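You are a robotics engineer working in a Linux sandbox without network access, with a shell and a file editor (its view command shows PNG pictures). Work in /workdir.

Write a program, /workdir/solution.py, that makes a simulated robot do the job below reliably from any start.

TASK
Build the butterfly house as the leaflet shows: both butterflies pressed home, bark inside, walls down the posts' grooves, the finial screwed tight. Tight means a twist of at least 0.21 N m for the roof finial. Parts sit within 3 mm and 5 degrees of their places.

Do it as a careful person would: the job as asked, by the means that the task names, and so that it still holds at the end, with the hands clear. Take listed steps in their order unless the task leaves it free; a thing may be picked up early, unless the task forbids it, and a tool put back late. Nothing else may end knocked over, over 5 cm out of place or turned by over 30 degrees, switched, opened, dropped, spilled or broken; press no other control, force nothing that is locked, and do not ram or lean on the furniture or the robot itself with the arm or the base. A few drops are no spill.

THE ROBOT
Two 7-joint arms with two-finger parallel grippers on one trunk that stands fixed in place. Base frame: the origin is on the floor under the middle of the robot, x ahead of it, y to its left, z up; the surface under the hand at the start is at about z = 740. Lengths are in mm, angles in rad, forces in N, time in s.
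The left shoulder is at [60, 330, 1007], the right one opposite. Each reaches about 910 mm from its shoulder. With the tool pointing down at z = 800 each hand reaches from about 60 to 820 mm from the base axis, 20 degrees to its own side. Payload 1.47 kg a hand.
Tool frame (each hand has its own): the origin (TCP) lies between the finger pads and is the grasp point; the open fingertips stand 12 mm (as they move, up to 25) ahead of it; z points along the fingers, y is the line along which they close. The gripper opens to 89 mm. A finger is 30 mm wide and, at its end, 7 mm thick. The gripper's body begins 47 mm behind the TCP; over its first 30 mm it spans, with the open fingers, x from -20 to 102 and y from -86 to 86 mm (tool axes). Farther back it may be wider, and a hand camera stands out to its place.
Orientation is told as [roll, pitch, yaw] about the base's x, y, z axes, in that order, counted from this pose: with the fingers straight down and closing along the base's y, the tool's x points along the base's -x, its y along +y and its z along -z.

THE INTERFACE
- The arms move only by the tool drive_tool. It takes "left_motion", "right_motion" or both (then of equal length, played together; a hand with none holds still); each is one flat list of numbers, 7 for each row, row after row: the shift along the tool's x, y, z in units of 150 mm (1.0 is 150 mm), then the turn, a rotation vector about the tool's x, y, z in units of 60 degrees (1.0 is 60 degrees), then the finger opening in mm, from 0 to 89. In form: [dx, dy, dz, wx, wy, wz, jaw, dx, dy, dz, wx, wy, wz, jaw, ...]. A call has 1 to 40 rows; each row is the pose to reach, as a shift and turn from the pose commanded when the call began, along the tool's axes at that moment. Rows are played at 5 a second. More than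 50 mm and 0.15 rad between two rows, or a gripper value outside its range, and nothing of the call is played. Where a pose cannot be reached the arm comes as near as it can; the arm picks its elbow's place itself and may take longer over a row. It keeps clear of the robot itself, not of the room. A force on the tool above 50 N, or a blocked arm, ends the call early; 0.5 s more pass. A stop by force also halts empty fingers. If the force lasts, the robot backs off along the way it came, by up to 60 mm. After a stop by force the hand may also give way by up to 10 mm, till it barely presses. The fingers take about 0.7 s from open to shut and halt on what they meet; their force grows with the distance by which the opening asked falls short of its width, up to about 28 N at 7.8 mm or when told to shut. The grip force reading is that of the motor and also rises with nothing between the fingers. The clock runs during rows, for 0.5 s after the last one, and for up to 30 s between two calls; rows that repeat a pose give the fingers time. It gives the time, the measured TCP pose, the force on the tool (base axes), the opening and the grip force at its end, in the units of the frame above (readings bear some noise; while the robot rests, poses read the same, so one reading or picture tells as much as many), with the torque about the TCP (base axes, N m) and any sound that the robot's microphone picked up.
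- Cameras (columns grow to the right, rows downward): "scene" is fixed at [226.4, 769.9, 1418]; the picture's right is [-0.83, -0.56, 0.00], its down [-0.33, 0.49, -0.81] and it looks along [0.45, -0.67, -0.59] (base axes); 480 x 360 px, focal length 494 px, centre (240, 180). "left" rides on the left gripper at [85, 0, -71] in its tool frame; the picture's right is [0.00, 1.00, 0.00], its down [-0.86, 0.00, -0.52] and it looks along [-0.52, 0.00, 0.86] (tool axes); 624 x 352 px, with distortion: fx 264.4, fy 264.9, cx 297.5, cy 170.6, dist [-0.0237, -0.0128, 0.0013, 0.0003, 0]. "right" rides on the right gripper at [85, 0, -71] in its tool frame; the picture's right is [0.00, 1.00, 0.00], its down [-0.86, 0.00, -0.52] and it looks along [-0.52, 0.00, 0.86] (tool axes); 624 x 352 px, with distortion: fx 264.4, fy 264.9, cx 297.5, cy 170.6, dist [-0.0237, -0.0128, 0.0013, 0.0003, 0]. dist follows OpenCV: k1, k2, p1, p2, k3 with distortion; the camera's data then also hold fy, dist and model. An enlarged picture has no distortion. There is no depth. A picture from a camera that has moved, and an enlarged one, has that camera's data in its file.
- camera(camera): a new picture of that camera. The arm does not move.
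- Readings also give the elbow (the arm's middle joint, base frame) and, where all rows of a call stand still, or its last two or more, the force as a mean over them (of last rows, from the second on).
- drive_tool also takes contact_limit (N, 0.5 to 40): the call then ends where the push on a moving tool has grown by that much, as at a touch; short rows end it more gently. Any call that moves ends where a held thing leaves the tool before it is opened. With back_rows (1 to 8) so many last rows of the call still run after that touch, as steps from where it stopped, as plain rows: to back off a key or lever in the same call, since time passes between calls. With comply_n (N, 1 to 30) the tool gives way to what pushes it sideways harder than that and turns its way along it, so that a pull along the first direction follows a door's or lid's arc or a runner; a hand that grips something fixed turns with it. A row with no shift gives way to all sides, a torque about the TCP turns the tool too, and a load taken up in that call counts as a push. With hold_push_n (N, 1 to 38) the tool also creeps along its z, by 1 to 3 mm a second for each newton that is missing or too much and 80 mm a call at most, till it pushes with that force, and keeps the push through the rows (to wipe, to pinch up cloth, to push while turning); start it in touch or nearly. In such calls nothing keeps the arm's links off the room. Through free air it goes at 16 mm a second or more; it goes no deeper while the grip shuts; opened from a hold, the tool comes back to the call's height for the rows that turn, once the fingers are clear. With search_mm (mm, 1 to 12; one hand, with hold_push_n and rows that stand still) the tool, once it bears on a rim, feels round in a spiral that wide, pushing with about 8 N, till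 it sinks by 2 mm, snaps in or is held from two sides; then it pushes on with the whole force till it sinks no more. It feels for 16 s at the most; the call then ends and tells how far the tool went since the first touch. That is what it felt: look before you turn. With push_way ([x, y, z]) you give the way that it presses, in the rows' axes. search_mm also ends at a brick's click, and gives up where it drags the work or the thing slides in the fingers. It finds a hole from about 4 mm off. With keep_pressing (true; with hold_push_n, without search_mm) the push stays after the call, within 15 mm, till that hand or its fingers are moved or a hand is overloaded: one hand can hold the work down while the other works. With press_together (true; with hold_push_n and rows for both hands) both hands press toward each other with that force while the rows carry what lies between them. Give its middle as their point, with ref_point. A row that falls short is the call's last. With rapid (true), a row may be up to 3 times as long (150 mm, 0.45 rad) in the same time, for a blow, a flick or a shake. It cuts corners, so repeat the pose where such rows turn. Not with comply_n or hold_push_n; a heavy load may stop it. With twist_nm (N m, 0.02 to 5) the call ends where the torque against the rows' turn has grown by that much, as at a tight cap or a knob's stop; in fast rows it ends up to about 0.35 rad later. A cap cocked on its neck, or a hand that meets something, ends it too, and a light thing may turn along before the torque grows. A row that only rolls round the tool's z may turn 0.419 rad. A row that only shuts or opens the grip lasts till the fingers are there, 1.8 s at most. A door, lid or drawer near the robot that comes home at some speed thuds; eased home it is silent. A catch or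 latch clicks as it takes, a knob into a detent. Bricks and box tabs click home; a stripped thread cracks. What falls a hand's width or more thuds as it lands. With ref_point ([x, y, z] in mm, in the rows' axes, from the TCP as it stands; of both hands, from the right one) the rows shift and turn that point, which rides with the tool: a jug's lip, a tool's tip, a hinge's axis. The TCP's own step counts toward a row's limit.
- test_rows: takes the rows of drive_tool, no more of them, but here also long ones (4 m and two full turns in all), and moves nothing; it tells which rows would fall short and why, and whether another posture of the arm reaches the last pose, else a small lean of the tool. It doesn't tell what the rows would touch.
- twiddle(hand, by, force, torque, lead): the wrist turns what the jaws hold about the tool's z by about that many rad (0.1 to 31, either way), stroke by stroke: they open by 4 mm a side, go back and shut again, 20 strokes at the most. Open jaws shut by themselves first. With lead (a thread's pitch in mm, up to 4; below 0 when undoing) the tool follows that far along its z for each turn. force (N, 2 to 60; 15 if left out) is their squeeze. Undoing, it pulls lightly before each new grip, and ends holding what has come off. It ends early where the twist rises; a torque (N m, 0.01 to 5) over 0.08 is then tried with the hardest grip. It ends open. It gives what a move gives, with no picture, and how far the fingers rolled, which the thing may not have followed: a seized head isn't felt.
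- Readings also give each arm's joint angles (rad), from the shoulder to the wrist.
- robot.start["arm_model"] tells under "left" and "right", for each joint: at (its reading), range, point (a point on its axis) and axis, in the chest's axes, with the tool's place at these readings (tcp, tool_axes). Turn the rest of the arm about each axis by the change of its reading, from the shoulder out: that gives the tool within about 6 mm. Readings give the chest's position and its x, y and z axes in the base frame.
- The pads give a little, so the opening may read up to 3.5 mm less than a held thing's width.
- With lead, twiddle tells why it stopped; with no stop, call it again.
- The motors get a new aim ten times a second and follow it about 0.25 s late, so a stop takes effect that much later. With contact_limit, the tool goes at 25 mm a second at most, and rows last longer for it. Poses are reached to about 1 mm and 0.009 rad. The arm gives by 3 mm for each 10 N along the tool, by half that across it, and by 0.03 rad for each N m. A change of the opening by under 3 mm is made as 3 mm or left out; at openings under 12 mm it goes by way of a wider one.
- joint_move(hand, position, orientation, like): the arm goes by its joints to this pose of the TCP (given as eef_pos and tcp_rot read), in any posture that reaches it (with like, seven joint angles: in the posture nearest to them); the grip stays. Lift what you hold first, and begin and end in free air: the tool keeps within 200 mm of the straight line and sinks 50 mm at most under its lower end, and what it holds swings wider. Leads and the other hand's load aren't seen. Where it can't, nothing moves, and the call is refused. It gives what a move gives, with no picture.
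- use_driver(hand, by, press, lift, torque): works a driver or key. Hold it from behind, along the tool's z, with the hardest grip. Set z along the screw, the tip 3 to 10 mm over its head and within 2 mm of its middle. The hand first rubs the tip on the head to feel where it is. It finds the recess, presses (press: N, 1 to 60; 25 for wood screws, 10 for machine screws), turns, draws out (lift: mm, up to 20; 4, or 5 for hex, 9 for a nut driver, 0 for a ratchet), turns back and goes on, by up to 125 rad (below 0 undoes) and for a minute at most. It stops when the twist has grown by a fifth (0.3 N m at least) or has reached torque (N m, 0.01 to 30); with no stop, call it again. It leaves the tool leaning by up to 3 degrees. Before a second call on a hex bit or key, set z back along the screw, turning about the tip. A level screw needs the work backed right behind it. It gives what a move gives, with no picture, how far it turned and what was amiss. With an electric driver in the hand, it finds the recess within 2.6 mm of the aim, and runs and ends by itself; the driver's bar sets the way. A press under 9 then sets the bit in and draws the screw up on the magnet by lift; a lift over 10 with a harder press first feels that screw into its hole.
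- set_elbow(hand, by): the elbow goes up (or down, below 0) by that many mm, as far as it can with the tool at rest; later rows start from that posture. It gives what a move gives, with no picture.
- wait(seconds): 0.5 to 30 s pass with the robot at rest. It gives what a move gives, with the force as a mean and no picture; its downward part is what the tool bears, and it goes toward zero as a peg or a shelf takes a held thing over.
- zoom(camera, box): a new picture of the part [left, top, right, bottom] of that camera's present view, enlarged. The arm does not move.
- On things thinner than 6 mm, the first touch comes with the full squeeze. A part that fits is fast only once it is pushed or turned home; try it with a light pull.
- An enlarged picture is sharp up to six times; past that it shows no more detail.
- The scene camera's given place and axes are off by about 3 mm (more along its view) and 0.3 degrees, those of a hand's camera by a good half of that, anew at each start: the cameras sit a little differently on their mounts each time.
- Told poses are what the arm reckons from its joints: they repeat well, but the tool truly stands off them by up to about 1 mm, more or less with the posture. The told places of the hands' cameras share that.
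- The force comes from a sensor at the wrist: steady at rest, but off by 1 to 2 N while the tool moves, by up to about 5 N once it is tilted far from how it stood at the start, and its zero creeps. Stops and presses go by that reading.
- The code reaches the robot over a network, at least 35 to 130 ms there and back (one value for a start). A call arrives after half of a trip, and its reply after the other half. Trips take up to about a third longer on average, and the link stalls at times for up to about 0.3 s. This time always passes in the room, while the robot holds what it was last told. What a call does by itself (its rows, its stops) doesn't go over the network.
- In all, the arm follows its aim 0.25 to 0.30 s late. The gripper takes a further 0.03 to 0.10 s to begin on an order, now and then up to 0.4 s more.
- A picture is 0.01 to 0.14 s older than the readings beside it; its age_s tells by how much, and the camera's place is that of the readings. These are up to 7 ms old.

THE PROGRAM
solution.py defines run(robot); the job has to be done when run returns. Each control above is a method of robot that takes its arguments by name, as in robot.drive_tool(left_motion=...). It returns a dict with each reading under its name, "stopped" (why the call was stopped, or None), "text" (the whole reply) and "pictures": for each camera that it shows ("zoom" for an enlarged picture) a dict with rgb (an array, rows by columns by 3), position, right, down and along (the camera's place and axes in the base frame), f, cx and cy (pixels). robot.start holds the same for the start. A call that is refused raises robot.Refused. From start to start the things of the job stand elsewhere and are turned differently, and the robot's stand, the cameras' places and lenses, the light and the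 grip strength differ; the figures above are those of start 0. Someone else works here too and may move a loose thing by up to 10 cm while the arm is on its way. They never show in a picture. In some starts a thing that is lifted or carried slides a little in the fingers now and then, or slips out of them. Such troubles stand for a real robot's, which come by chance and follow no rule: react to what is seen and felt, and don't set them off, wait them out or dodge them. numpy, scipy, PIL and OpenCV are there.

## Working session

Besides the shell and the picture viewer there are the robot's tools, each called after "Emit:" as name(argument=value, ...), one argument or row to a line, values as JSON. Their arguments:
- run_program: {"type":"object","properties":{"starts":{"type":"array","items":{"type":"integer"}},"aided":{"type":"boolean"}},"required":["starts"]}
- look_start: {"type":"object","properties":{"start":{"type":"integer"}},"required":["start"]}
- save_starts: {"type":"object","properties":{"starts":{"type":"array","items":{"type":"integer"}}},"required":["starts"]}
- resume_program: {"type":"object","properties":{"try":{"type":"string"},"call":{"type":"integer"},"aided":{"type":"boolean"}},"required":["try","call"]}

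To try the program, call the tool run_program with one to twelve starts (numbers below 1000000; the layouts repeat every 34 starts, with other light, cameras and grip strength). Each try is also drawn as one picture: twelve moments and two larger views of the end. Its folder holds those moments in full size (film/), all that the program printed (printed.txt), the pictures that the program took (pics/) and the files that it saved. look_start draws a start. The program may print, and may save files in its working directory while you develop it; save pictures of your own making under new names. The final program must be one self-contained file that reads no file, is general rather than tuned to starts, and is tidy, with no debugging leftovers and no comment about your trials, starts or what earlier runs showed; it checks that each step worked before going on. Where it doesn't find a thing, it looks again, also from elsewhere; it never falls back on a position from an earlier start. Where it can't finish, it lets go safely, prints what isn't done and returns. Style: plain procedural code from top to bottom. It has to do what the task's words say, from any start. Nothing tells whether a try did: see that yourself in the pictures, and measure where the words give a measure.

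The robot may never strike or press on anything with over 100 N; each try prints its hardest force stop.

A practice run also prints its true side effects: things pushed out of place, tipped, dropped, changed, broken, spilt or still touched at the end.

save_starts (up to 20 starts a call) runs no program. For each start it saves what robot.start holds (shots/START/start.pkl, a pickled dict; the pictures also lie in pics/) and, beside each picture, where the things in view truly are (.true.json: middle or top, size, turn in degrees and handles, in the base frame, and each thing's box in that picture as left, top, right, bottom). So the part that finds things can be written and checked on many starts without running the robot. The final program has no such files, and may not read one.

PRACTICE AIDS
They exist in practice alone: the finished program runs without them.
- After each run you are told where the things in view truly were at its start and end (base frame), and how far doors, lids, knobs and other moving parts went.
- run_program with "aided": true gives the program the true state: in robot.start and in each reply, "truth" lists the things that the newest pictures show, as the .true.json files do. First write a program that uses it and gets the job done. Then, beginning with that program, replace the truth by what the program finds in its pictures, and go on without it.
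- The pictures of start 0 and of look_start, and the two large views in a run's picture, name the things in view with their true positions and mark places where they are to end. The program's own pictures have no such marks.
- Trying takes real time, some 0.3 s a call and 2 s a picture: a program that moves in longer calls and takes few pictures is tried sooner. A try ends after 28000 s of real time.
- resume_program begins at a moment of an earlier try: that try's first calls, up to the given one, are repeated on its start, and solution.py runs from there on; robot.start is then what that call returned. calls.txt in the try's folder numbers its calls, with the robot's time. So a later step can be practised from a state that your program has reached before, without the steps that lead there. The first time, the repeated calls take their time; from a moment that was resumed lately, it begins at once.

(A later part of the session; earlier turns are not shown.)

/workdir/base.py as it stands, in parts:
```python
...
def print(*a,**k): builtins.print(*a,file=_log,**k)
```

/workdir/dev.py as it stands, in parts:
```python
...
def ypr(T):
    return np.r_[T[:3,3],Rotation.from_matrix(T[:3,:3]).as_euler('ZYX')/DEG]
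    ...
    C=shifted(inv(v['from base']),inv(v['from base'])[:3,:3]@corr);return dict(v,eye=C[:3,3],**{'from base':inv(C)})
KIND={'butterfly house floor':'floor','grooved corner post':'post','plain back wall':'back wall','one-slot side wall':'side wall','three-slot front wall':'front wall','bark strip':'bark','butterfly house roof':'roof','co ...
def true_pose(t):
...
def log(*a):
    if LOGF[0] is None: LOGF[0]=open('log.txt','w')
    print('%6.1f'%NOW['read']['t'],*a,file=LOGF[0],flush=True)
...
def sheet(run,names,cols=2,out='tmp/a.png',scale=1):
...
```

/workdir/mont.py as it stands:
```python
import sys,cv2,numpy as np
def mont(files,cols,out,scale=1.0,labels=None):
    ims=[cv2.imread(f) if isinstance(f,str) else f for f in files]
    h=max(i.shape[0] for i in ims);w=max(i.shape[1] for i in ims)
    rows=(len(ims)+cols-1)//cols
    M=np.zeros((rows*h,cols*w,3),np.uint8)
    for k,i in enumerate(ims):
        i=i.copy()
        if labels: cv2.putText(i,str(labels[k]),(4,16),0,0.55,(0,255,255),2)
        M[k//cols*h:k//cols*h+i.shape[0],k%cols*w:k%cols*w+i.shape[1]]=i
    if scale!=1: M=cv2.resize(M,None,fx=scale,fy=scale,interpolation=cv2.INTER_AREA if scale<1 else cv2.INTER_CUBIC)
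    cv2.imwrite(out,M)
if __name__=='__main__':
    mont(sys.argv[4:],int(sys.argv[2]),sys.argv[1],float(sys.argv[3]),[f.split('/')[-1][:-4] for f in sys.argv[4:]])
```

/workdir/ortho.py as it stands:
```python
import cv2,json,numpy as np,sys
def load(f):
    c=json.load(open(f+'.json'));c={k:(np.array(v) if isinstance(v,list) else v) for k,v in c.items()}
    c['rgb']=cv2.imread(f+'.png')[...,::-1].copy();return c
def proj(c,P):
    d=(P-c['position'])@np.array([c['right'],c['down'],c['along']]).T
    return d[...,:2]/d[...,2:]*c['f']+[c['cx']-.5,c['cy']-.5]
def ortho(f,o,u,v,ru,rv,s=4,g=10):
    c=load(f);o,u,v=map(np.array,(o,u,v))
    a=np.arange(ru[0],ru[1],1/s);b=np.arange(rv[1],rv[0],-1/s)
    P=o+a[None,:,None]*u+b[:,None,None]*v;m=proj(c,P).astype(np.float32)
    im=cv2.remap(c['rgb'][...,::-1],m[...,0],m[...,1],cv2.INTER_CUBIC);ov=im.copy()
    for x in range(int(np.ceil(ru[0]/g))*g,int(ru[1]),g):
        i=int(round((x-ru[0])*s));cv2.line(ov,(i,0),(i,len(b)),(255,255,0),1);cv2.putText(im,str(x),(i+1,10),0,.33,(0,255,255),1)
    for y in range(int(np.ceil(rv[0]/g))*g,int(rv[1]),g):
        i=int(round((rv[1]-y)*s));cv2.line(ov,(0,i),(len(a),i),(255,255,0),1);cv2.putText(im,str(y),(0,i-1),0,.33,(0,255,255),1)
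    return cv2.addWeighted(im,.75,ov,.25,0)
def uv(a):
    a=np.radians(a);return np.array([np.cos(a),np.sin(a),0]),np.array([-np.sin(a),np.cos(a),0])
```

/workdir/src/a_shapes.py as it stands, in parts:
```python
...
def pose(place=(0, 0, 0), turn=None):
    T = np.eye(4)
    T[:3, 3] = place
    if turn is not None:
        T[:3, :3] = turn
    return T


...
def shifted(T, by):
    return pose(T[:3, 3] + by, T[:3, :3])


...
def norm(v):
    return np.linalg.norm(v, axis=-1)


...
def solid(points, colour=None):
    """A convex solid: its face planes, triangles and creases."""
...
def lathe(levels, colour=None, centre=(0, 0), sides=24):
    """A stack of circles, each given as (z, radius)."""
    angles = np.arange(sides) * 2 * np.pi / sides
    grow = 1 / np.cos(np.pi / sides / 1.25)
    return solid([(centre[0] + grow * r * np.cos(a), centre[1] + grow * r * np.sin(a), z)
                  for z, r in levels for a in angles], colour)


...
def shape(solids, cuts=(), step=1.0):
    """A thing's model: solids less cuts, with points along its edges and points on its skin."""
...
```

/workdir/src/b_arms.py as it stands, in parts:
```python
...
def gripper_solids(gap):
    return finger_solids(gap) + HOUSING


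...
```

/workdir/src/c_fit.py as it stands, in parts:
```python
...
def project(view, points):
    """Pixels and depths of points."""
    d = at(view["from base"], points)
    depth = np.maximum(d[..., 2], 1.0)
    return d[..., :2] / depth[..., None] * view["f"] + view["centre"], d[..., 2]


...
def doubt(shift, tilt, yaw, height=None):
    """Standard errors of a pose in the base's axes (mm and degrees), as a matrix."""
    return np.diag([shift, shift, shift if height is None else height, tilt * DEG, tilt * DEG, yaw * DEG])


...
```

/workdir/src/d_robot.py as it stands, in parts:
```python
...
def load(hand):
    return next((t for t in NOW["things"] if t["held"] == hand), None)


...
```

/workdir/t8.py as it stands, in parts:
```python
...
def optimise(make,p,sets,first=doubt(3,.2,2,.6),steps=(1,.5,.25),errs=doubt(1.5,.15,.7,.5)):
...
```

```bash
cd /workdir && sed -E 's/ m \[[^]]*\]//; s/the force on the tool changed by as much as/STOP/; s/\{.contact_limit.: ([0-9])\}/c\1/' runs/014_start3/log.txt | awk '$1>111 && $1<190' | grep -v joint | cut -c1-170; ls runs/014_start3/fits | grep jpg | sed -n 16,40p | tr '\n' ' '
```

```text
 112.0 #89 drive c5 r at [ 756.5 -362.1  772.5] gap 62.1 f [0.1, 0.0, 0.0]  
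 113.6 #90 drive  r at [ 756.4 -361.8  772.5] gap 47.5 f [0.0, -0.2, 0.0]  
 114.9 #91 drive  r at [ 756.5 -362.5  807.2] gap 47.5 f [-0.2, 0.2, 0.0]  
 119.1    FIT refit bark rack m0.87 len4975 moved 0.7 mm 0.2 deg [ 509.9 -154.7  739.6  -90.1    0.2   -0.2] err [0.11 0.05 0.08] 
 119.1    FIT side_view bark rack m0.78 len2508 moved 4.2 mm 0.3 deg [ 509.3 -151.4  742.1  -89.9    0.1   -0. ] err [0.11 0.76 0.35] 
 119.1    FIT refit_held blue butterfly m0.69 len2738 moved 1.5 mm 0.7 deg [ 510.9 -171.9  779.5  -90.    -0.6    0. ] err [0.13 0.04 0.04] vs truth [2.9 0.4 1. ]
 119.1    FIT refit_held blue butterfly m0.68 len2741 moved 1.5 mm 0.6 deg [ 510.9 -171.9  779.5  -90.1   -0.6   -0. ] err [0.12 0.04 0.04] vs truth [2.9 0.4 1. ]
 121.1 #98 drive  r at [ 523.2 -173.9  835.4] gap 47.5 f [-0.6, -0.6, 0.0]  
 121.1    FIT refit bark rack m0.77 len5512 moved 0.3 mm 0.1 deg [ 509.8 -154.8  739.8  -90.1    0.1   -0.2] err [0.13 0.06 0.08] 
 121.1    FIT side_view bark rack m0.79 len2622 moved 1.9 mm 0.2 deg [ 509.5 -153.4  741.   -89.9    0.2   -0.1] err [0.11 0.63 0.32] 
 121.1    FIT refit_held blue butterfly m0.66 len2690 moved 1.7 mm 0.5 deg [ 509.1 -172.5  769.5  -89.5    0.3   -0.4] err [0.14 0.04 0.04] vs truth [2.3 1.3 0. ]
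 121.1    FIT refit_held blue butterfly m0.66 len2714 moved 1.8 mm 0.5 deg [ 509.  -172.5  769.5  -89.5    0.3   -0.4] err [0.14 0.04 0.04] vs truth [2.2 1.3 0. ]
 123.1 #103 drive  r at [ 523.5 -173.5  835.3] gap 47.5 f [-0.6, -0.4, -0.4]  
 124.0 #104 drive  r at [ 523.2 -174.6  829.3] gap 47.5 f [-0.6, 0.0, -0.4]  
 126.0 #105 drive c3 r at [ 523.6 -174.6  825.8] gap 47.5 f [0.1, -0.2, 0.2]  STOP  
 126.8 #106 drive  r at [ 524.2 -173.7  828. ] gap 47.5 f [-0.7, -0.4, -0.4]  
 129.1 #107 drive c3 r at [ 524.9 -173.9  821.4] gap 47.5 f [-0.7, -0.1, -0.3]  
 131.4 #108 drive c4 r at [ 524.5 -173.9  815. ] gap 47.5 f [-0.6, -0.2, 0.4]  STOP  
 131.4 LEFT True [1.2 0.1 0.2]
 132.5 #109 drive  r at [ 524.5 -173.9  814.9] gap 62.1 f [-0.5, -0.3, 0.2]  
 133.8 #110 drive  r at [ 563.1 -175.7  861.2] gap 62.1 f [-0.4, -0.1, -0.4]  
 133.8    FIT refit blue butterfly m0.69 len1866 moved 3.1 mm 1.0 deg [ 512.2 -172.7  750.6  -89.3   -0.    -0.9] err [0.28 0.07 0.13] vs truth [3.7 1.3 2.1]
 133.8    FIT refit blue butterfly m0.70 len1882 moved 3.2 mm 1.0 deg [ 512.3 -172.7  750.7  -89.3   -0.    -0.9] err [0.28 0.07 0.13] vs truth [3.8 1.3 2.2]
 133.8 SEAT [-298.4  -13.5   10.8 -173.5    0.1   -0.8]
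 133.8 MOVE blue butterfly [('left', 0, 32, 'floor')]
 138.6 #113 drive  l at [ 420.   489.8 1130.4] gap 45.6 f [0.4, -1.9, -1.1]  
 145.2    FIT refit blue butterfly m0.56 len2093 moved 4.3 mm 0.8 deg [ 510.1 -175.6  753.   -89.8    0.    -0.2] err [0.14 0.15 0.21] vs truth [ 1.2 -1.6  4.5]
 145.2    FIT refit blue butterfly m0.56 len2093 moved 4.3 mm 0.8 deg [ 510.1 -175.6  753.   -89.8    0.    -0.2] err [0.14 0.15 0.21] vs truth [ 1.2 -1.6  4.5]
 146.6 #118 drive  l at [ 511.  -175.9  852.6] gap 45.6 f [0.2, -0.7, -0.3]  
 148.7 #119 drive c5 l at [ 510.8 -175.6  818.4] gap 45.6 f [0.4, -0.1, 0.2]  
 150.0 #120 drive  l at [ 510.9 -175.3  818.4] gap 33.5 f [0.3, -0.2, 0.2]  
 151.3 #121 drive  l at [ 511.1 -175.5  853.6] gap 33.5 f [0.4, -0.2, -0.2]  
 159.9    FIT refit floor m0.93 len3654 moved 1.5 mm 0.1 deg [528.1 125.  740.   84.    0.    0.1] err [0.04 0.06 0.07] vs truth [ 0.1 -0.3 -0. ]
 159.9    FIT side_view floor m0.92 len2129 moved 2.1 mm 0.2 deg [527.2 126.6 738.9  84.1   0.1   0. ] err [0.25 0.85 0.45] vs truth [-1.   1.4 -1.1]
 159.9    FIT refit_held blue butterfly m0.55 len4410 moved 1.8 mm 1.1 deg [642.6 165.2 777.6  84.9   0.3   0.8] err [0.03 0.08 0.09] vs truth [0.1 2.5 2.1]
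 159.9    FIT refit_held blue butterfly m0.55 len4410 moved 1.8 mm 1.1 deg [642.6 165.2 777.6  84.9   0.3   0.8] err [0.03 0.08 0.09] vs truth [0.1 2.5 2.1]
 162.0 #130 drive  l at [639.2 165.8 837.2] gap 33.5 f [0.3, -0.2, -0.2]  
 162.0    FIT refit floor m0.90 len3746 moved 0.4 mm 0.1 deg [527.8 125.1 740.1  84.   -0.    0.1] err [0.04 0.05 0.06] vs truth [-0.3 -0.5  0.1]
 162.0    FIT side_view floor m0.91 len2060 moved 1.9 mm 0.2 deg [527.1 126.4 739.1  84.1   0.1   0. ] err [0.25 0.84 0.45] vs truth [-1.1  1.3 -0.9]
 162.0    FIT refit_held blue butterfly m0.52 len4393 moved 0.6 mm 0.1 deg [640.7 165.4 770.5  84.   -0.    0. ] err [0.03 0.07 0.09] vs truth [-0.3  1.6  2. ]
 162.0    FIT refit_held blue butterfly m0.52 len4386 moved 0.6 mm 0.1 deg [640.7 165.4 770.5  84.   -0.    0. ] err [0.03 0.07 0.09] vs truth [-0.3  1.6  2. ]
 164.1 #135 drive  l at [639.  165.8 836.4] gap 33.5 f [0.3, -0.4, -0.1]  
 165.0 #136 drive  l at [638.9 165.7 830.2] gap 33.5 f [0.5, -0.3, 0.1]  
 166.5 #137 drive c3 l at [639.2 165.6 829.5] gap 33.5 f [0.7, -0.2, 0.3]  STOP  
 167.4 #138 drive  l at [639.7 167.  829.3] gap 33.5 f [0.6, -0.5, -0.1]  
 168.6 #139 drive c3 l at [640.2 166.5 829.1] gap 33.5 f [0.6, 0.0, 0.0]  STOP  
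 169.5 #140 drive  l at [637.8 165.6 829.9] gap 33.5 f [0.5, -0.1, -0.1]  
 170.9 #141 drive c3 l at [638.  165.8 829.5] gap 33.5 f [0.5, 0.0, 0.3]  STOP  
 171.8 #142 drive  l at [638.7 167.3 829.4] gap 33.5 f [0.3, -0.1, -0.2]  
 173.4 #143 drive c3 l at [638.8 167.5 828.2] gap 33.5 f [0.7, 0.2, 0.1]  STOP  
 174.3 #144 drive  l at [639.  163.8 830.4] gap 33.5 f [0.6, 0.0, 0.0]  
 175.7 #145 drive c3 l at [639.3 164.  829.5] gap 33.5 f [0.8, 0.0, 0.3]  STOP  
 176.6 #146 drive  l at [640.9 168.3 829.2] gap 33.5 f [0.3, -0.5, -0.3]  
 178.0 #147 drive c3 l at [640.8 168.2 829.2] gap 33.5 f [0.6, -0.2, 0.1]  STOP  
 178.9 #148 drive  l at [636.7 164.2 829.5] gap 33.5 f [0.5, -0.1, 0.2]  
 180.4 #149 drive c3 l at [637.  164.1 829.5] gap 33.5 f [0.6, -0.2, 0.2]  STOP  
 181.3 #150 drive  l at [637.5 168.  829.3] gap 33.5 f [0.5, 0.0, 0.3]  
 182.7 #151 drive c3 l at [637.5 167.6 829.3] gap 33.5 f [0.6, -0.1, 0.5]  STOP  
 183.6 #152 drive  l at [640.6 164.  829.3] gap 33.5 f [0.5, 0.2, -0.2]  
 185.0 #153 drive c3 l at [640.5 164.4 829.3] gap 33.5 f [0.7, 0.0, -0.1]  STOP  
 185.0 LEFT False [ 1.6 -2.  13.5]
 187.3 #154 drive {'hold_push_n': 8} l at [641.2 163.8 829.3] gap 33.5 f [-2.5, 0.3, 7.7]  
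 187.3 LEFT 8 [ 2.  -2.4 13.5]
 189.6 #155 drive {'hold_push_n': 14} l at [642.6 163.4 829.1] gap 33.5 f [-3.3, 1.0, 14.1]  
 189.6 LEFT 14 [ 3.7 -2.8 13.3]
0079_refit_orangebutterfly.jpg 0083_refit_orangebutterfly.jpg 0087_refit_bluebutterfly.jpg 0096_refit_barkrack.jpg 0097_refit_held_bluebutterfly.jpg 0097_side_view_barkrack.jpg 0101_refit_barkrack.jpg 0102_refit_held_bluebutterfly.jpg 0102_side_view_barkrack.jpg 0111_refit_bluebutterfly.jpg 0117_refit_bluebutterfly.jpg 0128_refit_floor.jpg 0129_refit_held_bluebutterfly.jpg 0129_side_view_floor.jpg 0133_refit_floor.jpg 0134_refit_held_bluebutterfly.jpg 0134_side_view_floor.jpg 0161_refit_bluebutterfly.jpg 0167_refit_bark.jpg 0176_refit_floor.jpg 0177_refit_held_bark.jpg 0177_side_view_floor.jpg 0181_refit_floor.jpg 0182_refit_held_bark.jpg 0182_side_view_floor.jpg 
```

```bash
cd /workdir && python3 -c "
from dev import *
sheet('014_start3',['0102_refit_held:02','0111','0117','0134_refit_held:02'])"
```

```text
(no output)
```

View /workdir/tmp/a.png

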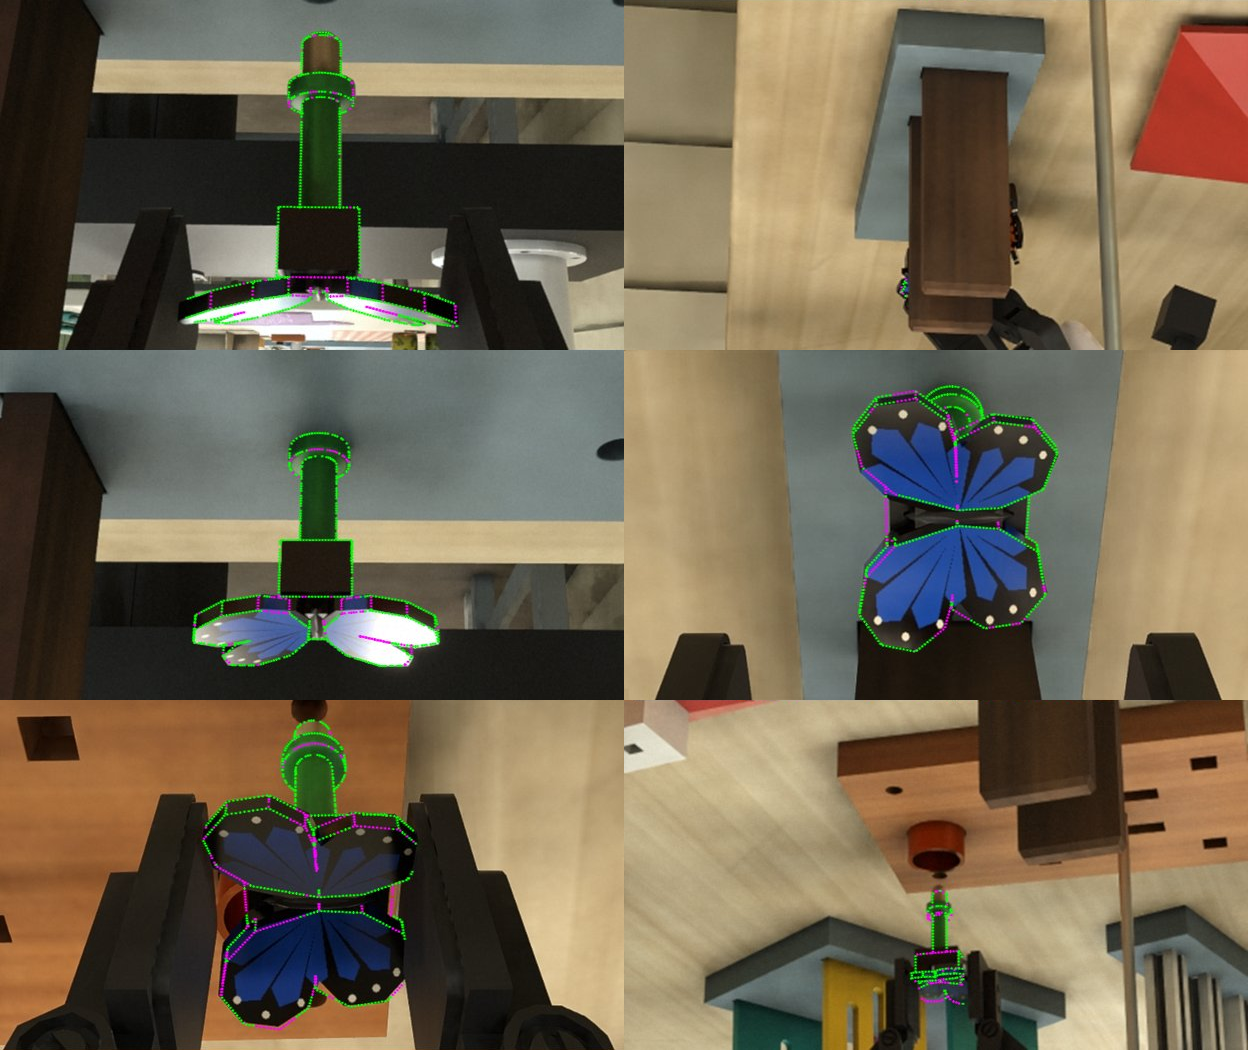

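```bash
cd /workdir && cat >> dev.py <<'EOF'
def rec(run,name):
    "a saved fit: kind, T0, fit, views, things"
    r=pickle.load(open(sorted(_g.glob(f'/workdir/runs/{run}/fits/*{name}*.pkl'))[0],'rb'))
    for v in r['views']:
        v['smooth']=cv2.GaussianBlur(v['rgb'].astype(np.float32),(0,0),0.7);v['blockers']=[(gripper_solids(round(v['gap']))[:-3],v['tool'],1.5)]+[(gripper_solids(40),T,2.) for T,n in v['bl'][1:]]
    r['known']=[(SHAPES[k]['solids'],T,1.) for k,T,me,member in r['things'] if T is not None and not me and not member and k!='leaflet'];return r
EOF
ls runs/01[34]*/fits/*butterfly*.pkl | sed 's/runs.//;s/fits.//;s/butterfly.pkl//' | tr '\n' ' '
cat > t10.py <<'EOF'
from dev import *
ims=[]
def wing_ortho(v,T,s=12):
    a=np.arange(-27,27,1/s);b=np.arange(22,-20,-1/s);x,y=np.meshgrid(a,b)
    px=project(v,at(T,np.stack([x,y,52.6+.25*abs(x)],-1)))[0];im=cv2.remap(v['rgb'][...,::-1],px.astype(np.float32),None,cv2.INTER_CUBIC);im=(255*(im/255.)**.6).astype(np.uint8)
    for k in range(-25,26,5):
        i=int((k+27)*s);cv2.line(im,(i,0),(i,999),(255,255,0),1);cv2.putText(im,str(k),(i+1,10),0,.35,(0,0,255),1)
        i=int((22-k)*s);cv2.line(im,(0,i),(999,i),(255,255,0),1);cv2.putText(im,str(k),(0,i-1),0,.35,(0,0,255),1)
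    return im
r=rec('014_start3','0117');T=r['fit']['pose'].copy();eye=r['views'][0]['eye'];top=at(T,(0,0,52));T=shifted(T,(top-eye)*(749-T[2,3])/(top-eye)[2]);print(ypr(T));ims.append(wing_ortho(r['views'][0],T))
r=rec('013_start0','0059');m=SHAPES['orange butterfly']
v=r['views'][0]
r2=rec('014_start3','refit_orange');ims.append(wing_ortho(r2['views'][0],r2['fit']['pose']));print(ypr(r2['fit']['pose']))
cv2.imwrite('tmp/a.png',np.hstack(ims))
EOF
python3 t10.py
```

```text
013_start0/0037_refit_orange 013_start0/0048_refit_held_orange 013_start0/0053_refit_held_orange 013_start0/0059_refit_orange 013_start0/0064_refit_orange 013_start0/0071_refit_blue 014_start0/0040_refit_orange 014_start0/0050_refit_held_orange 014_start0/0055_refit_held_orange 014_start0/0077_refit_orange 014_start0/0082_refit_orange 014_start0/0087_refit_blue 014_start0/0098_refit_held_blue 014_start0/0103_refit_held_blue 014_start0/0118_refit_blue 014_start0/0123_refit_blue 014_start3/0041_refit_orange 014_start3/0052_refit_held_orange 014_start3/0057_refit_held_orange 014_start3/0079_refit_orange 014_start3/0083_refit_orange 014_start3/0087_refit_blue 014_start3/0097_refit_held_blue 014_start3/0102_refit_held_blue 014_start3/0111_refit_blue 014_start3/0117_refit_blue 014_start3/0129_refit_held_blue 014_start3/0134_refit_held_blue 014_start3/0161_refit_blue [ 509.88 -173.31  749.    -89.81    0.02   -0.18]
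[ 621.09 -207.53  746.8   -30.62    0.1    78.86]
```

View /workdir/tmp/a.png

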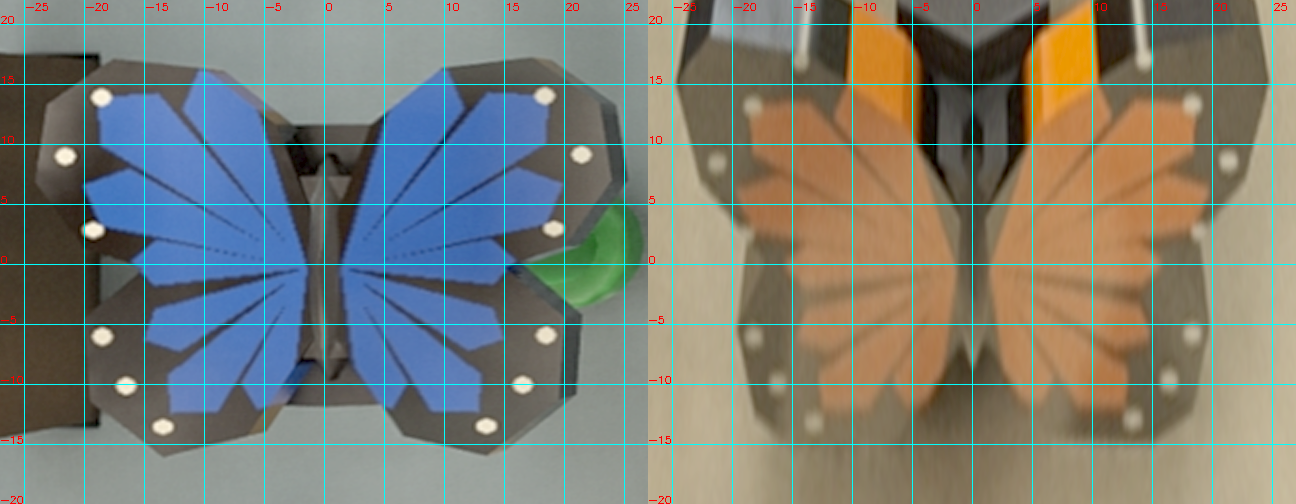

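```bash
cd /workdir && cat >> dev.py <<'EOF'
def shrink(v,point,most=6):
    k=most/(v['f']/norm(point-v['eye']))
    if k>=1: return v
    w,h=int(624*k),int(350*k);k=w/624;rgb=cv2.resize(v['rgb'],None,fx=k,fy=k,interpolation=cv2.INTER_AREA)
    return dict(v,rgb=rgb,smooth=cv2.GaussianBlur(rgb.astype(np.float32),(0,0),0.7),f=v['f']*k,centre=(v['centre']+.5)*k-.5)
EOF
cat > t11.py <<'EOF'
from t8 import *
w=sys.argv[1]
names={'blue':['014_start3/0117','014_start3/0111','014_start3/0087','013_start0/0071','014_start0/0087','014_start3/0102_refit_held','014_start3/0134_refit_held','014_start0/0098_refit_held'],
'orange':['013_start0/0037','014_start3/0041','013_start0/0053_refit_held','014_start0/0055_refit_held','014_start3/0057_refit_held','014_start3/0052_refit_held']}[w]
S=[]
for n in names:
    r=rec(*n.split('/'));T=r['fit']['pose'];S.append([T,[shrink(v,at(T,(0,0,30))) for v in r['views'][:1]+r['views'][2:]],r['known']])
    if n[-4:] in('0117','0111'): S[-1][0]=pose((509.9,-173,749),T[:3,:3])
F={'blue':[(20,1.8),(23.8,6.8),(23.1,13.2),(17.8,17.2),(9,16.3),(4,11.5)],'orange':[(19,2.5),(22.3,6.8),(24,15),(21.7,19),(12,16.5),(4.5,10.5)]}[w]
Hd=[(16,0),(19.8,-4.5),(19.3,-11),(13.5,-15.8),(6,-14.2),(2.3,-8)]
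p=dict(z0=49.6,th=3,sl=5,by=11.3,b0=39,b1=51,c1=15,rc=6.5,rs=3.8,r0=2.4,p0=1.5,c0=11)
for i,(x,y) in enumerate(F+Hd): p['x%d'%i]=x;p['y%d'%i]=y
def make(z0,th,sl,by,b0,b1,c1,rc,rs,r0,p0,c0,**k):
    P=[(k['x%d'%i],k['y%d'%i]) for i in range(12)]
    wings=[solid([(side*x,y,z+sl/20*x) for x,y in [(1.5,0)]+o for z in (z0,z0+th)],'orange') for o in(P[:6],P[6:]) for side in(-1,1)]
    return shape([lathe([(0,r0),(p0,4),(c0,4)],'pine'),lathe([(c0,rc),(c1,rc)],'green'),lathe([(c1,rs),(b0,rs)],'green'),box((-7,7),(-by,by),(b0,b1),'black')]+wings,step=.6)
p,S=optimise(make,p,S,doubt(1.5,1,1,1),(.5,.25),doubt(1,.7,.7,1))
for s in S: print(ypr(s[0]))
pickle.dump((p,[s[0] for s in S]),open(f'tmp/{w}.pkl','wb'))
EOF
export OMP_NUM_THREADS=1; (timeout 575 python3 t11.py blue > tmp/p1.txt &  timeout 575 python3 t11.py orange > tmp/p2.txt; wait); cat tmp/p1.txt tmp/p2.txt | sed "s/np.float64//g; s/'//g"
```

```text
[(0.57), (0.71), (0.7), (0.62), (0.72), (0.62), (0.56), (0.63)]
0.688 {z0: 50.1, th: 3, sl: 5, by: 11.8, b0: 39, b1: 51.5, c1: 15, rc: 7.0, rs: 3.8, r0: 2.9, p0: 1.5, c0: 11, x0: 20, y0: 1.8, x1: 23.8, y1: 6.8, x2: 23.1, y2: 13.2, x3: 17.8, y3: 17.2, x4: 9.5, y4: 16.3, x5: 4, y5: 11.5, x6: 15.0, y6: 0, x7: 19.8, y7: -4.5, x8: 19.3, y8: -11, x9: 13.5, y9: -15.8, x10: 6.5, y10: -14.2, x11: 2.3, y11: -8} z [749.4 749.6 743.9 743.7 743.3 768.9 768.1 777.2]
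0.725 {z0: 50.1, th: 3, sl: 5, by: 11.8, b0: 39, b1: 51.75, c1: 15, rc: 6.75, rs: 3.8, r0: 2.9, p0: 1.25, c0: 11, x0: 20, y0: 1.3, x1: 23.8, y1: 7.05, x2: 23.1, y2: 13.2, x3: 17.8, y3: 17.2, x4: 9.75, y4: 16.55, x5: 3.75, y5: 11.5, x6: 15.0, y6: 0, x7: 20.05, y7: -4.5, x8: 19.55, y8: -11, x9: 13.5, y9: -15.8, x10: 6.5, y10: -14.2, x11: 2.3, y11: -8} z [749.1 749.4 744.  743.6 743.4 768.9 768.  777.2]
[ 510.12 -173.81  749.14  -89.68   -0.18    0.2 ]
[ 510.33 -172.65  749.38  -89.63    0.04   -0.36]
[ 804.48 -321.55  744.01  -49.66   -0.01   79.33]
[ 524.87 -382.67  743.59 -151.54   -0.09   79.33]
[ 524.39 -382.29  743.36 -151.59   -0.03   79.33]
[ 507.77 -172.64  768.92  -89.01    0.32   -0.13]
[640.47 163.86 767.98  83.4   -0.28   0.13]
[ 507.11 -169.25  777.19  -89.94   -0.11    0.01]
[(0.83), (0.67), (0.74), (0.72), (0.62), (0.62)]
0.716 {z0: 49.6, th: 3, sl: 5, by: 11.8, b0: 38.5, b1: 51, c1: 15, rc: 6.5, rs: 3.8, r0: 2.4, p0: 1.5, c0: 11, x0: 19, y0: 2.5, x1: 22.3, y1: 6.8, x2: 24, y2: 15, x3: 21.7, y3: 20.0, x4: 12, y4: 17.0, x5: 4.0, y5: 10.5, x6: 16, y6: 0, x7: 19.8, y7: -4.5, x8: 19.3, y8: -11, x9: 13.5, y9: -15.8, x10: 6, y10: -14.2, x11: 2.3, y11: -8} z [745.7 747.5 769.5 770.3 768.6 780.2]
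0.731 {z0: 49.35, th: 3, sl: 5, by: 11.55, b0: 38.5, b1: 51.25, c1: 15, rc: 6.5, rs: 3.8, r0: 2.4, p0: 1.5, c0: 11, x0: 19, y0: 2.5, x1: 22.3, y1: 6.8, x2: 24, y2: 15.25, x3: 21.7, y3: 20.0, x4: 11.75, y4: 17.0, x5: 4.0, y5: 10.5, x6: 16, y6: 0, x7: 19.8, y7: -4.5, x8: 19.3, y8: -11, x9: 13.5, y9: -15.8, x10: 6, y10: -14.2, x11: 2.05, y11: -8} z [746.6 748.1 769.5 770.3 768.8 780.5]
[ 650.97 -362.42  746.64 -103.96    0.48   79.84]
[ 620.9  -207.86  748.11  -30.58   -0.04   79.36]
[ 508.43 -171.13  769.52 -134.72   -0.11   -0.22]
[ 509.98 -171.38  770.33 -134.95    0.02   -0.57]
[ 509.01 -238.16  768.84  -89.89    0.08   -0.31]
[ 511.62 -240.06  780.47  -90.21   -0.16    0.77]
```

```bash
cd /workdir && cat > seg.sh <<'EOF'
#!/bin/bash
sed -E 's/ m \[[^]]*\]//; s/the force on the tool changed by as much as/STOP/; s/\{.contact_limit.: ([0-9])\}/c\1/; s/ err \[[^]]*\]//; s/ +/ /g' runs/$1/log.txt | awk -v a=$2 -v b=$3 '$1>=a && $1<=b' | cut -c1-${4:-150}
EOF
chmod +x seg.sh; ./seg.sh 014_start0 183 187; echo; ./seg.sh 014_start3 505 535;  python3 -c "
from dev import *
import glob
fs=sorted(glob.glob('runs/014_start3/fits/*.jpg'))
print([os.path.basename(f)[:-4] for f in fs[-22:]])"
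```

```text
 184.1 #161 drive c5 l at [ 511.2 -107.9 870.6] gap 54.1 f [0.3, -0.8, 0.7] 
 185.6 #162 drive l at [ 510.8 -108.1 870.4] gap 39.9 f [0.1, -0.9, 0.7] 
 186.8 #163 drive l at [ 511.2 -108. 904.9] gap 39.9 f [0.0, -0.8, 0.0] 
 186.8 TROUBLE there is no free way
 186.8 MOVE post [('left', 0, 20, 'floor')]

 505.8 #435 joint l at [ 596.9 188.7 1050.7] gap 88.8 f [0.5, -0.7, 0.3] 
 508.3 #436 joint l at [ 679.3 301.3 1057.1] gap 88.8 f [0.1, -0.6, 1.1] 
 509.4 #437 joint l at [726.8 292.2 951.6] gap 88.8 f [-0.3, -0.3, 1.1] 
 509.4 FIT refit front wall m0.51 len4184 moved 2.4 mm 1.9 deg [728.9 294.3 746.1 -59.8 -0.1 1.9] vs truth [-0.3 0.2 -0.5]
 509.4 FIT refit front wall m0.51 len4194 moved 2.4 mm 1.9 deg [728.9 294.3 746.1 -59.8 -0.1 1.9] vs truth [-0.3 0.2 -0.5]
 509.4 MOVE roof [('right', 20, 32, 'floor')]
 512.4 #440 joint l at [ 635.7 395.4 1013.2] gap 88.8 f [-0.1, -0.6, 1.2] 
 514.6 #441 joint l at [ 526.8 463.5 1073.1] gap 88.8 f [-0.2, -1.0, 0.5] 
 516.9 #442 joint l at [ 420.3 490.1 1129.9] gap 88.8 f [0.5, -2.3, -1.0] 
 518.0 #443 drive r at [ 420.3 -489.9 1129.7] gap 45.9 f [-0.1, -0.6, -0.1] 
 520.3 #444 joint r at [ 602.7 -366.2 1005.3] gap 45.9 f [0.0, -0.5, 0.3] 
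 523.4 #445 joint r at [ 689.7 -121.7 874.1] gap 45.9 f [-0.2, -0.4, 0.0] 
 523.4 FIT refit roof m0.91 len1956 moved 0.8 mm 0.3 deg [ 687.4 -93.5 740.4 -174.7 -0.1 0.1] vs truth [0.4 0.6 0.4]
 525.5 #447 drive r at [ 688.8 -111.1 851.8] gap 45.9 f [-0.2, -0.4, 0.2] 
 527.6 #448 drive c5 r at [688.4 -99.7 819. ] gap 45.9 f [-0.4, -0.4, 0.2] 
 529.2 #449 drive r at [688.3 -99.8 818.8] gap 32.1 f [-0.3, -0.4, 0.8] 
 530.7 #450 drive r at [688.3 -99.8 854. ] gap 9.7 f [0.0, -0.4, 0.3] the held thing left the tool; the commanded 
 530.7 TROUBLE the roof slipped out of the fingers
['0363_refit_floor', '0364_refit_held_sidewall', '0364_side_view_floor', '0373_refit_sidewall', '0378_refit_sidewall', '0389_refit_floor', '0390_refit_held_sidewall', '0390_side_view_floor', '0394_refit_floor', '0395_refit_held_sidewall', '0395_side_view_floor', '0404_refit_sidewall', '0408_refit_backwall', '0418_refit_floor', '0419_refit_held_backwall', '0419_side_view_floor', '0423_refit_floor', '0424_refit_held_backwall', '0424_side_view_floor', '0433_refit_backwall', '0439_refit_frontwall', '0446_refit_roof']
```

```bash
cd /workdir && python3 -c "
from dev import *
sheet('014_start3',['0439:01','0373:0','0433:0','0424_refit_held:12'])"; ./seg.sh 014_start0 340 368 | grep -v joint | cut -c1-120
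```

```text
 340.4 #300 drive r at [ 420.1 -490. 1130. ] gap 45.9 f [0.7, -0.7, -0.5] 
 342.3 FIT refit roof m0.85 len2739 moved 3.6 mm 0.7 deg [ 774.8 -146. 740.7 -21.4 -0.2 0.3] vs truth [1.7 2.9 0.7]
 343.3 #303 drive r at [ 767.9 -164.8 851.4] gap 45.9 f [0.8, -0.7, -0.5] 
 345.3 #304 drive c5 r at [ 771.7 -152.2 818.7] gap 45.9 f [0.9, -0.8, -0.1] 
 346.5 #305 drive r at [ 771.9 -152.1 819.3] gap 32.0 f [-0.1, -0.9, 3.3] 
 347.6 #306 drive r at [ 771.5 -152.1 851.9] gap 32.0 f [0.8, -0.5, -2.0] 
 352.1 FIT refit floor m0.80 len96 moved 3.1 mm 0.5 deg [540.2 77.2 739.8 115.3 0.2 -0.2] vs truth [-0.6 1.4 -0.1]
 352.1 FIT side_view floor m0.89 len318 moved 3.7 mm 0.0 deg [542.8 77.9 737.3 115.3 0.2 -0.2] vs truth [ 2. 2.2 -2.6]
 352.1 FIT refit_held roof m0.52 len7299 moved 1.1 mm 0.4 deg [ 539.8 73. 1005.6 24.7 0.1 0.1] vs truth [-0.1 2. 1.1]
 352.1 FIT refit_held roof m0.54 len7069 moved 1.0 mm 3.1 deg [ 539.3 74. 1006.4 24.7 0.1 2.9] vs truth [0.1 1.4 1.9]
 354.6 #313 drive r at [ 540.7 73.3 1069.8] gap 32.0 f [0.4, -0.5, -1.1] 
 354.6 FIT refit floor m0.73 len49 moved 0.8 mm 0.1 deg [540.5 77.9 739.8 115.3 0.2 -0.3] vs truth [-0.3 2.1 -0.1]
 354.6 FIT refit floor m0.79 len70 moved 0.8 mm 0.2 deg [540.7 77.9 739.8 115.1 0.2 -0.3] vs truth [-0.2 1.9 0. ]
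 354.6 FIT side_view floor m0.47 len1113 moved 3.7 mm 0.2 deg [542.3 77.9 743.1 115. 0.1 -0.1] vs truth [1.8 2. 3.2]
 354.6 FIT refit_held roof m0.75 len4470 moved 0.6 mm 0.6 deg [539.9 78.6 990.8 25.3 -0.3 -0.5] vs truth [0.7 2.9 0.3]
 356.0 #318 drive r at [ 540.5 71.9 1073.2] gap 32.0 f [0.4, -0.4, -1.2] 
 356.0 FIT refit floor m0.83 len91 moved 0.6 mm 0.1 deg [540.2 77.4 739.9 115.2 0.2 -0.3] vs truth [-0.6 1.6 0.1]
 356.0 FIT side_view floor m0.47 len1044 moved 3.8 mm 0.2 deg [542.1 78.1 743.1 115.1 0.1 -0.1] vs truth [1.7 2.3 3.1]
 356.0 FIT refit_held roof m0.73 len4578 moved 0.4 mm 0.1 deg [539.7 76.9 994. 25.3 -0.3 -0.6] vs truth [0.4 2.2 0.5]
 356.0 FIT refit_held roof m0.73 len4578 moved 0.4 mm 0.1 deg [539.7 76.9 994. 25.3 -0.3 -0.6] vs truth [0.4 2.2 0.5]
 357.5 #323 drive r at [ 540.5 72. 1073.4] gap 32.0 f [0.5, -0.5, -1.3] 
 358.3 #324 drive r at [ 540.4 72.3 1066.1] gap 32.0 f [0.4, -0.3, -1.1] 
 360.4 #325 drive c3 r at [ 540.4 71.8 1058. ] gap 32.0 f [0.5, -0.4, -1.3] 
 363.8 #326 drive c5 r at [541. 72.3 989.3] gap 32.0 f [2.7, 0.6, 0.0] 
 365.4 #327 drive c4 r at [540.4 71.8 982. ] gap 32.0 f [3.1, 0.0, -0.3] 
 365.4 LEFT True [-0.1 -0.8 -1.2]
 366.4 #328 drive r at [540.1 71.9 981.8] gap 45.5 f [0.5, -0.3, 0.3] 
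 367.8 #329 drive r at [ 548.6 53.2 1037.8] gap 45.5 f [0.6, -0.1, 0.2] 
 367.8 FIT refit roof m0.81 len2758 moved 1.8 mm 0.4 deg [539.2 77.2 902.2 25.2 0. 0.1] vs truth [ 0.3 3.1 -0.3]
 367.8 SEAT [ -0.3 0.2 162.3 -90. 0.3 0.3]
```

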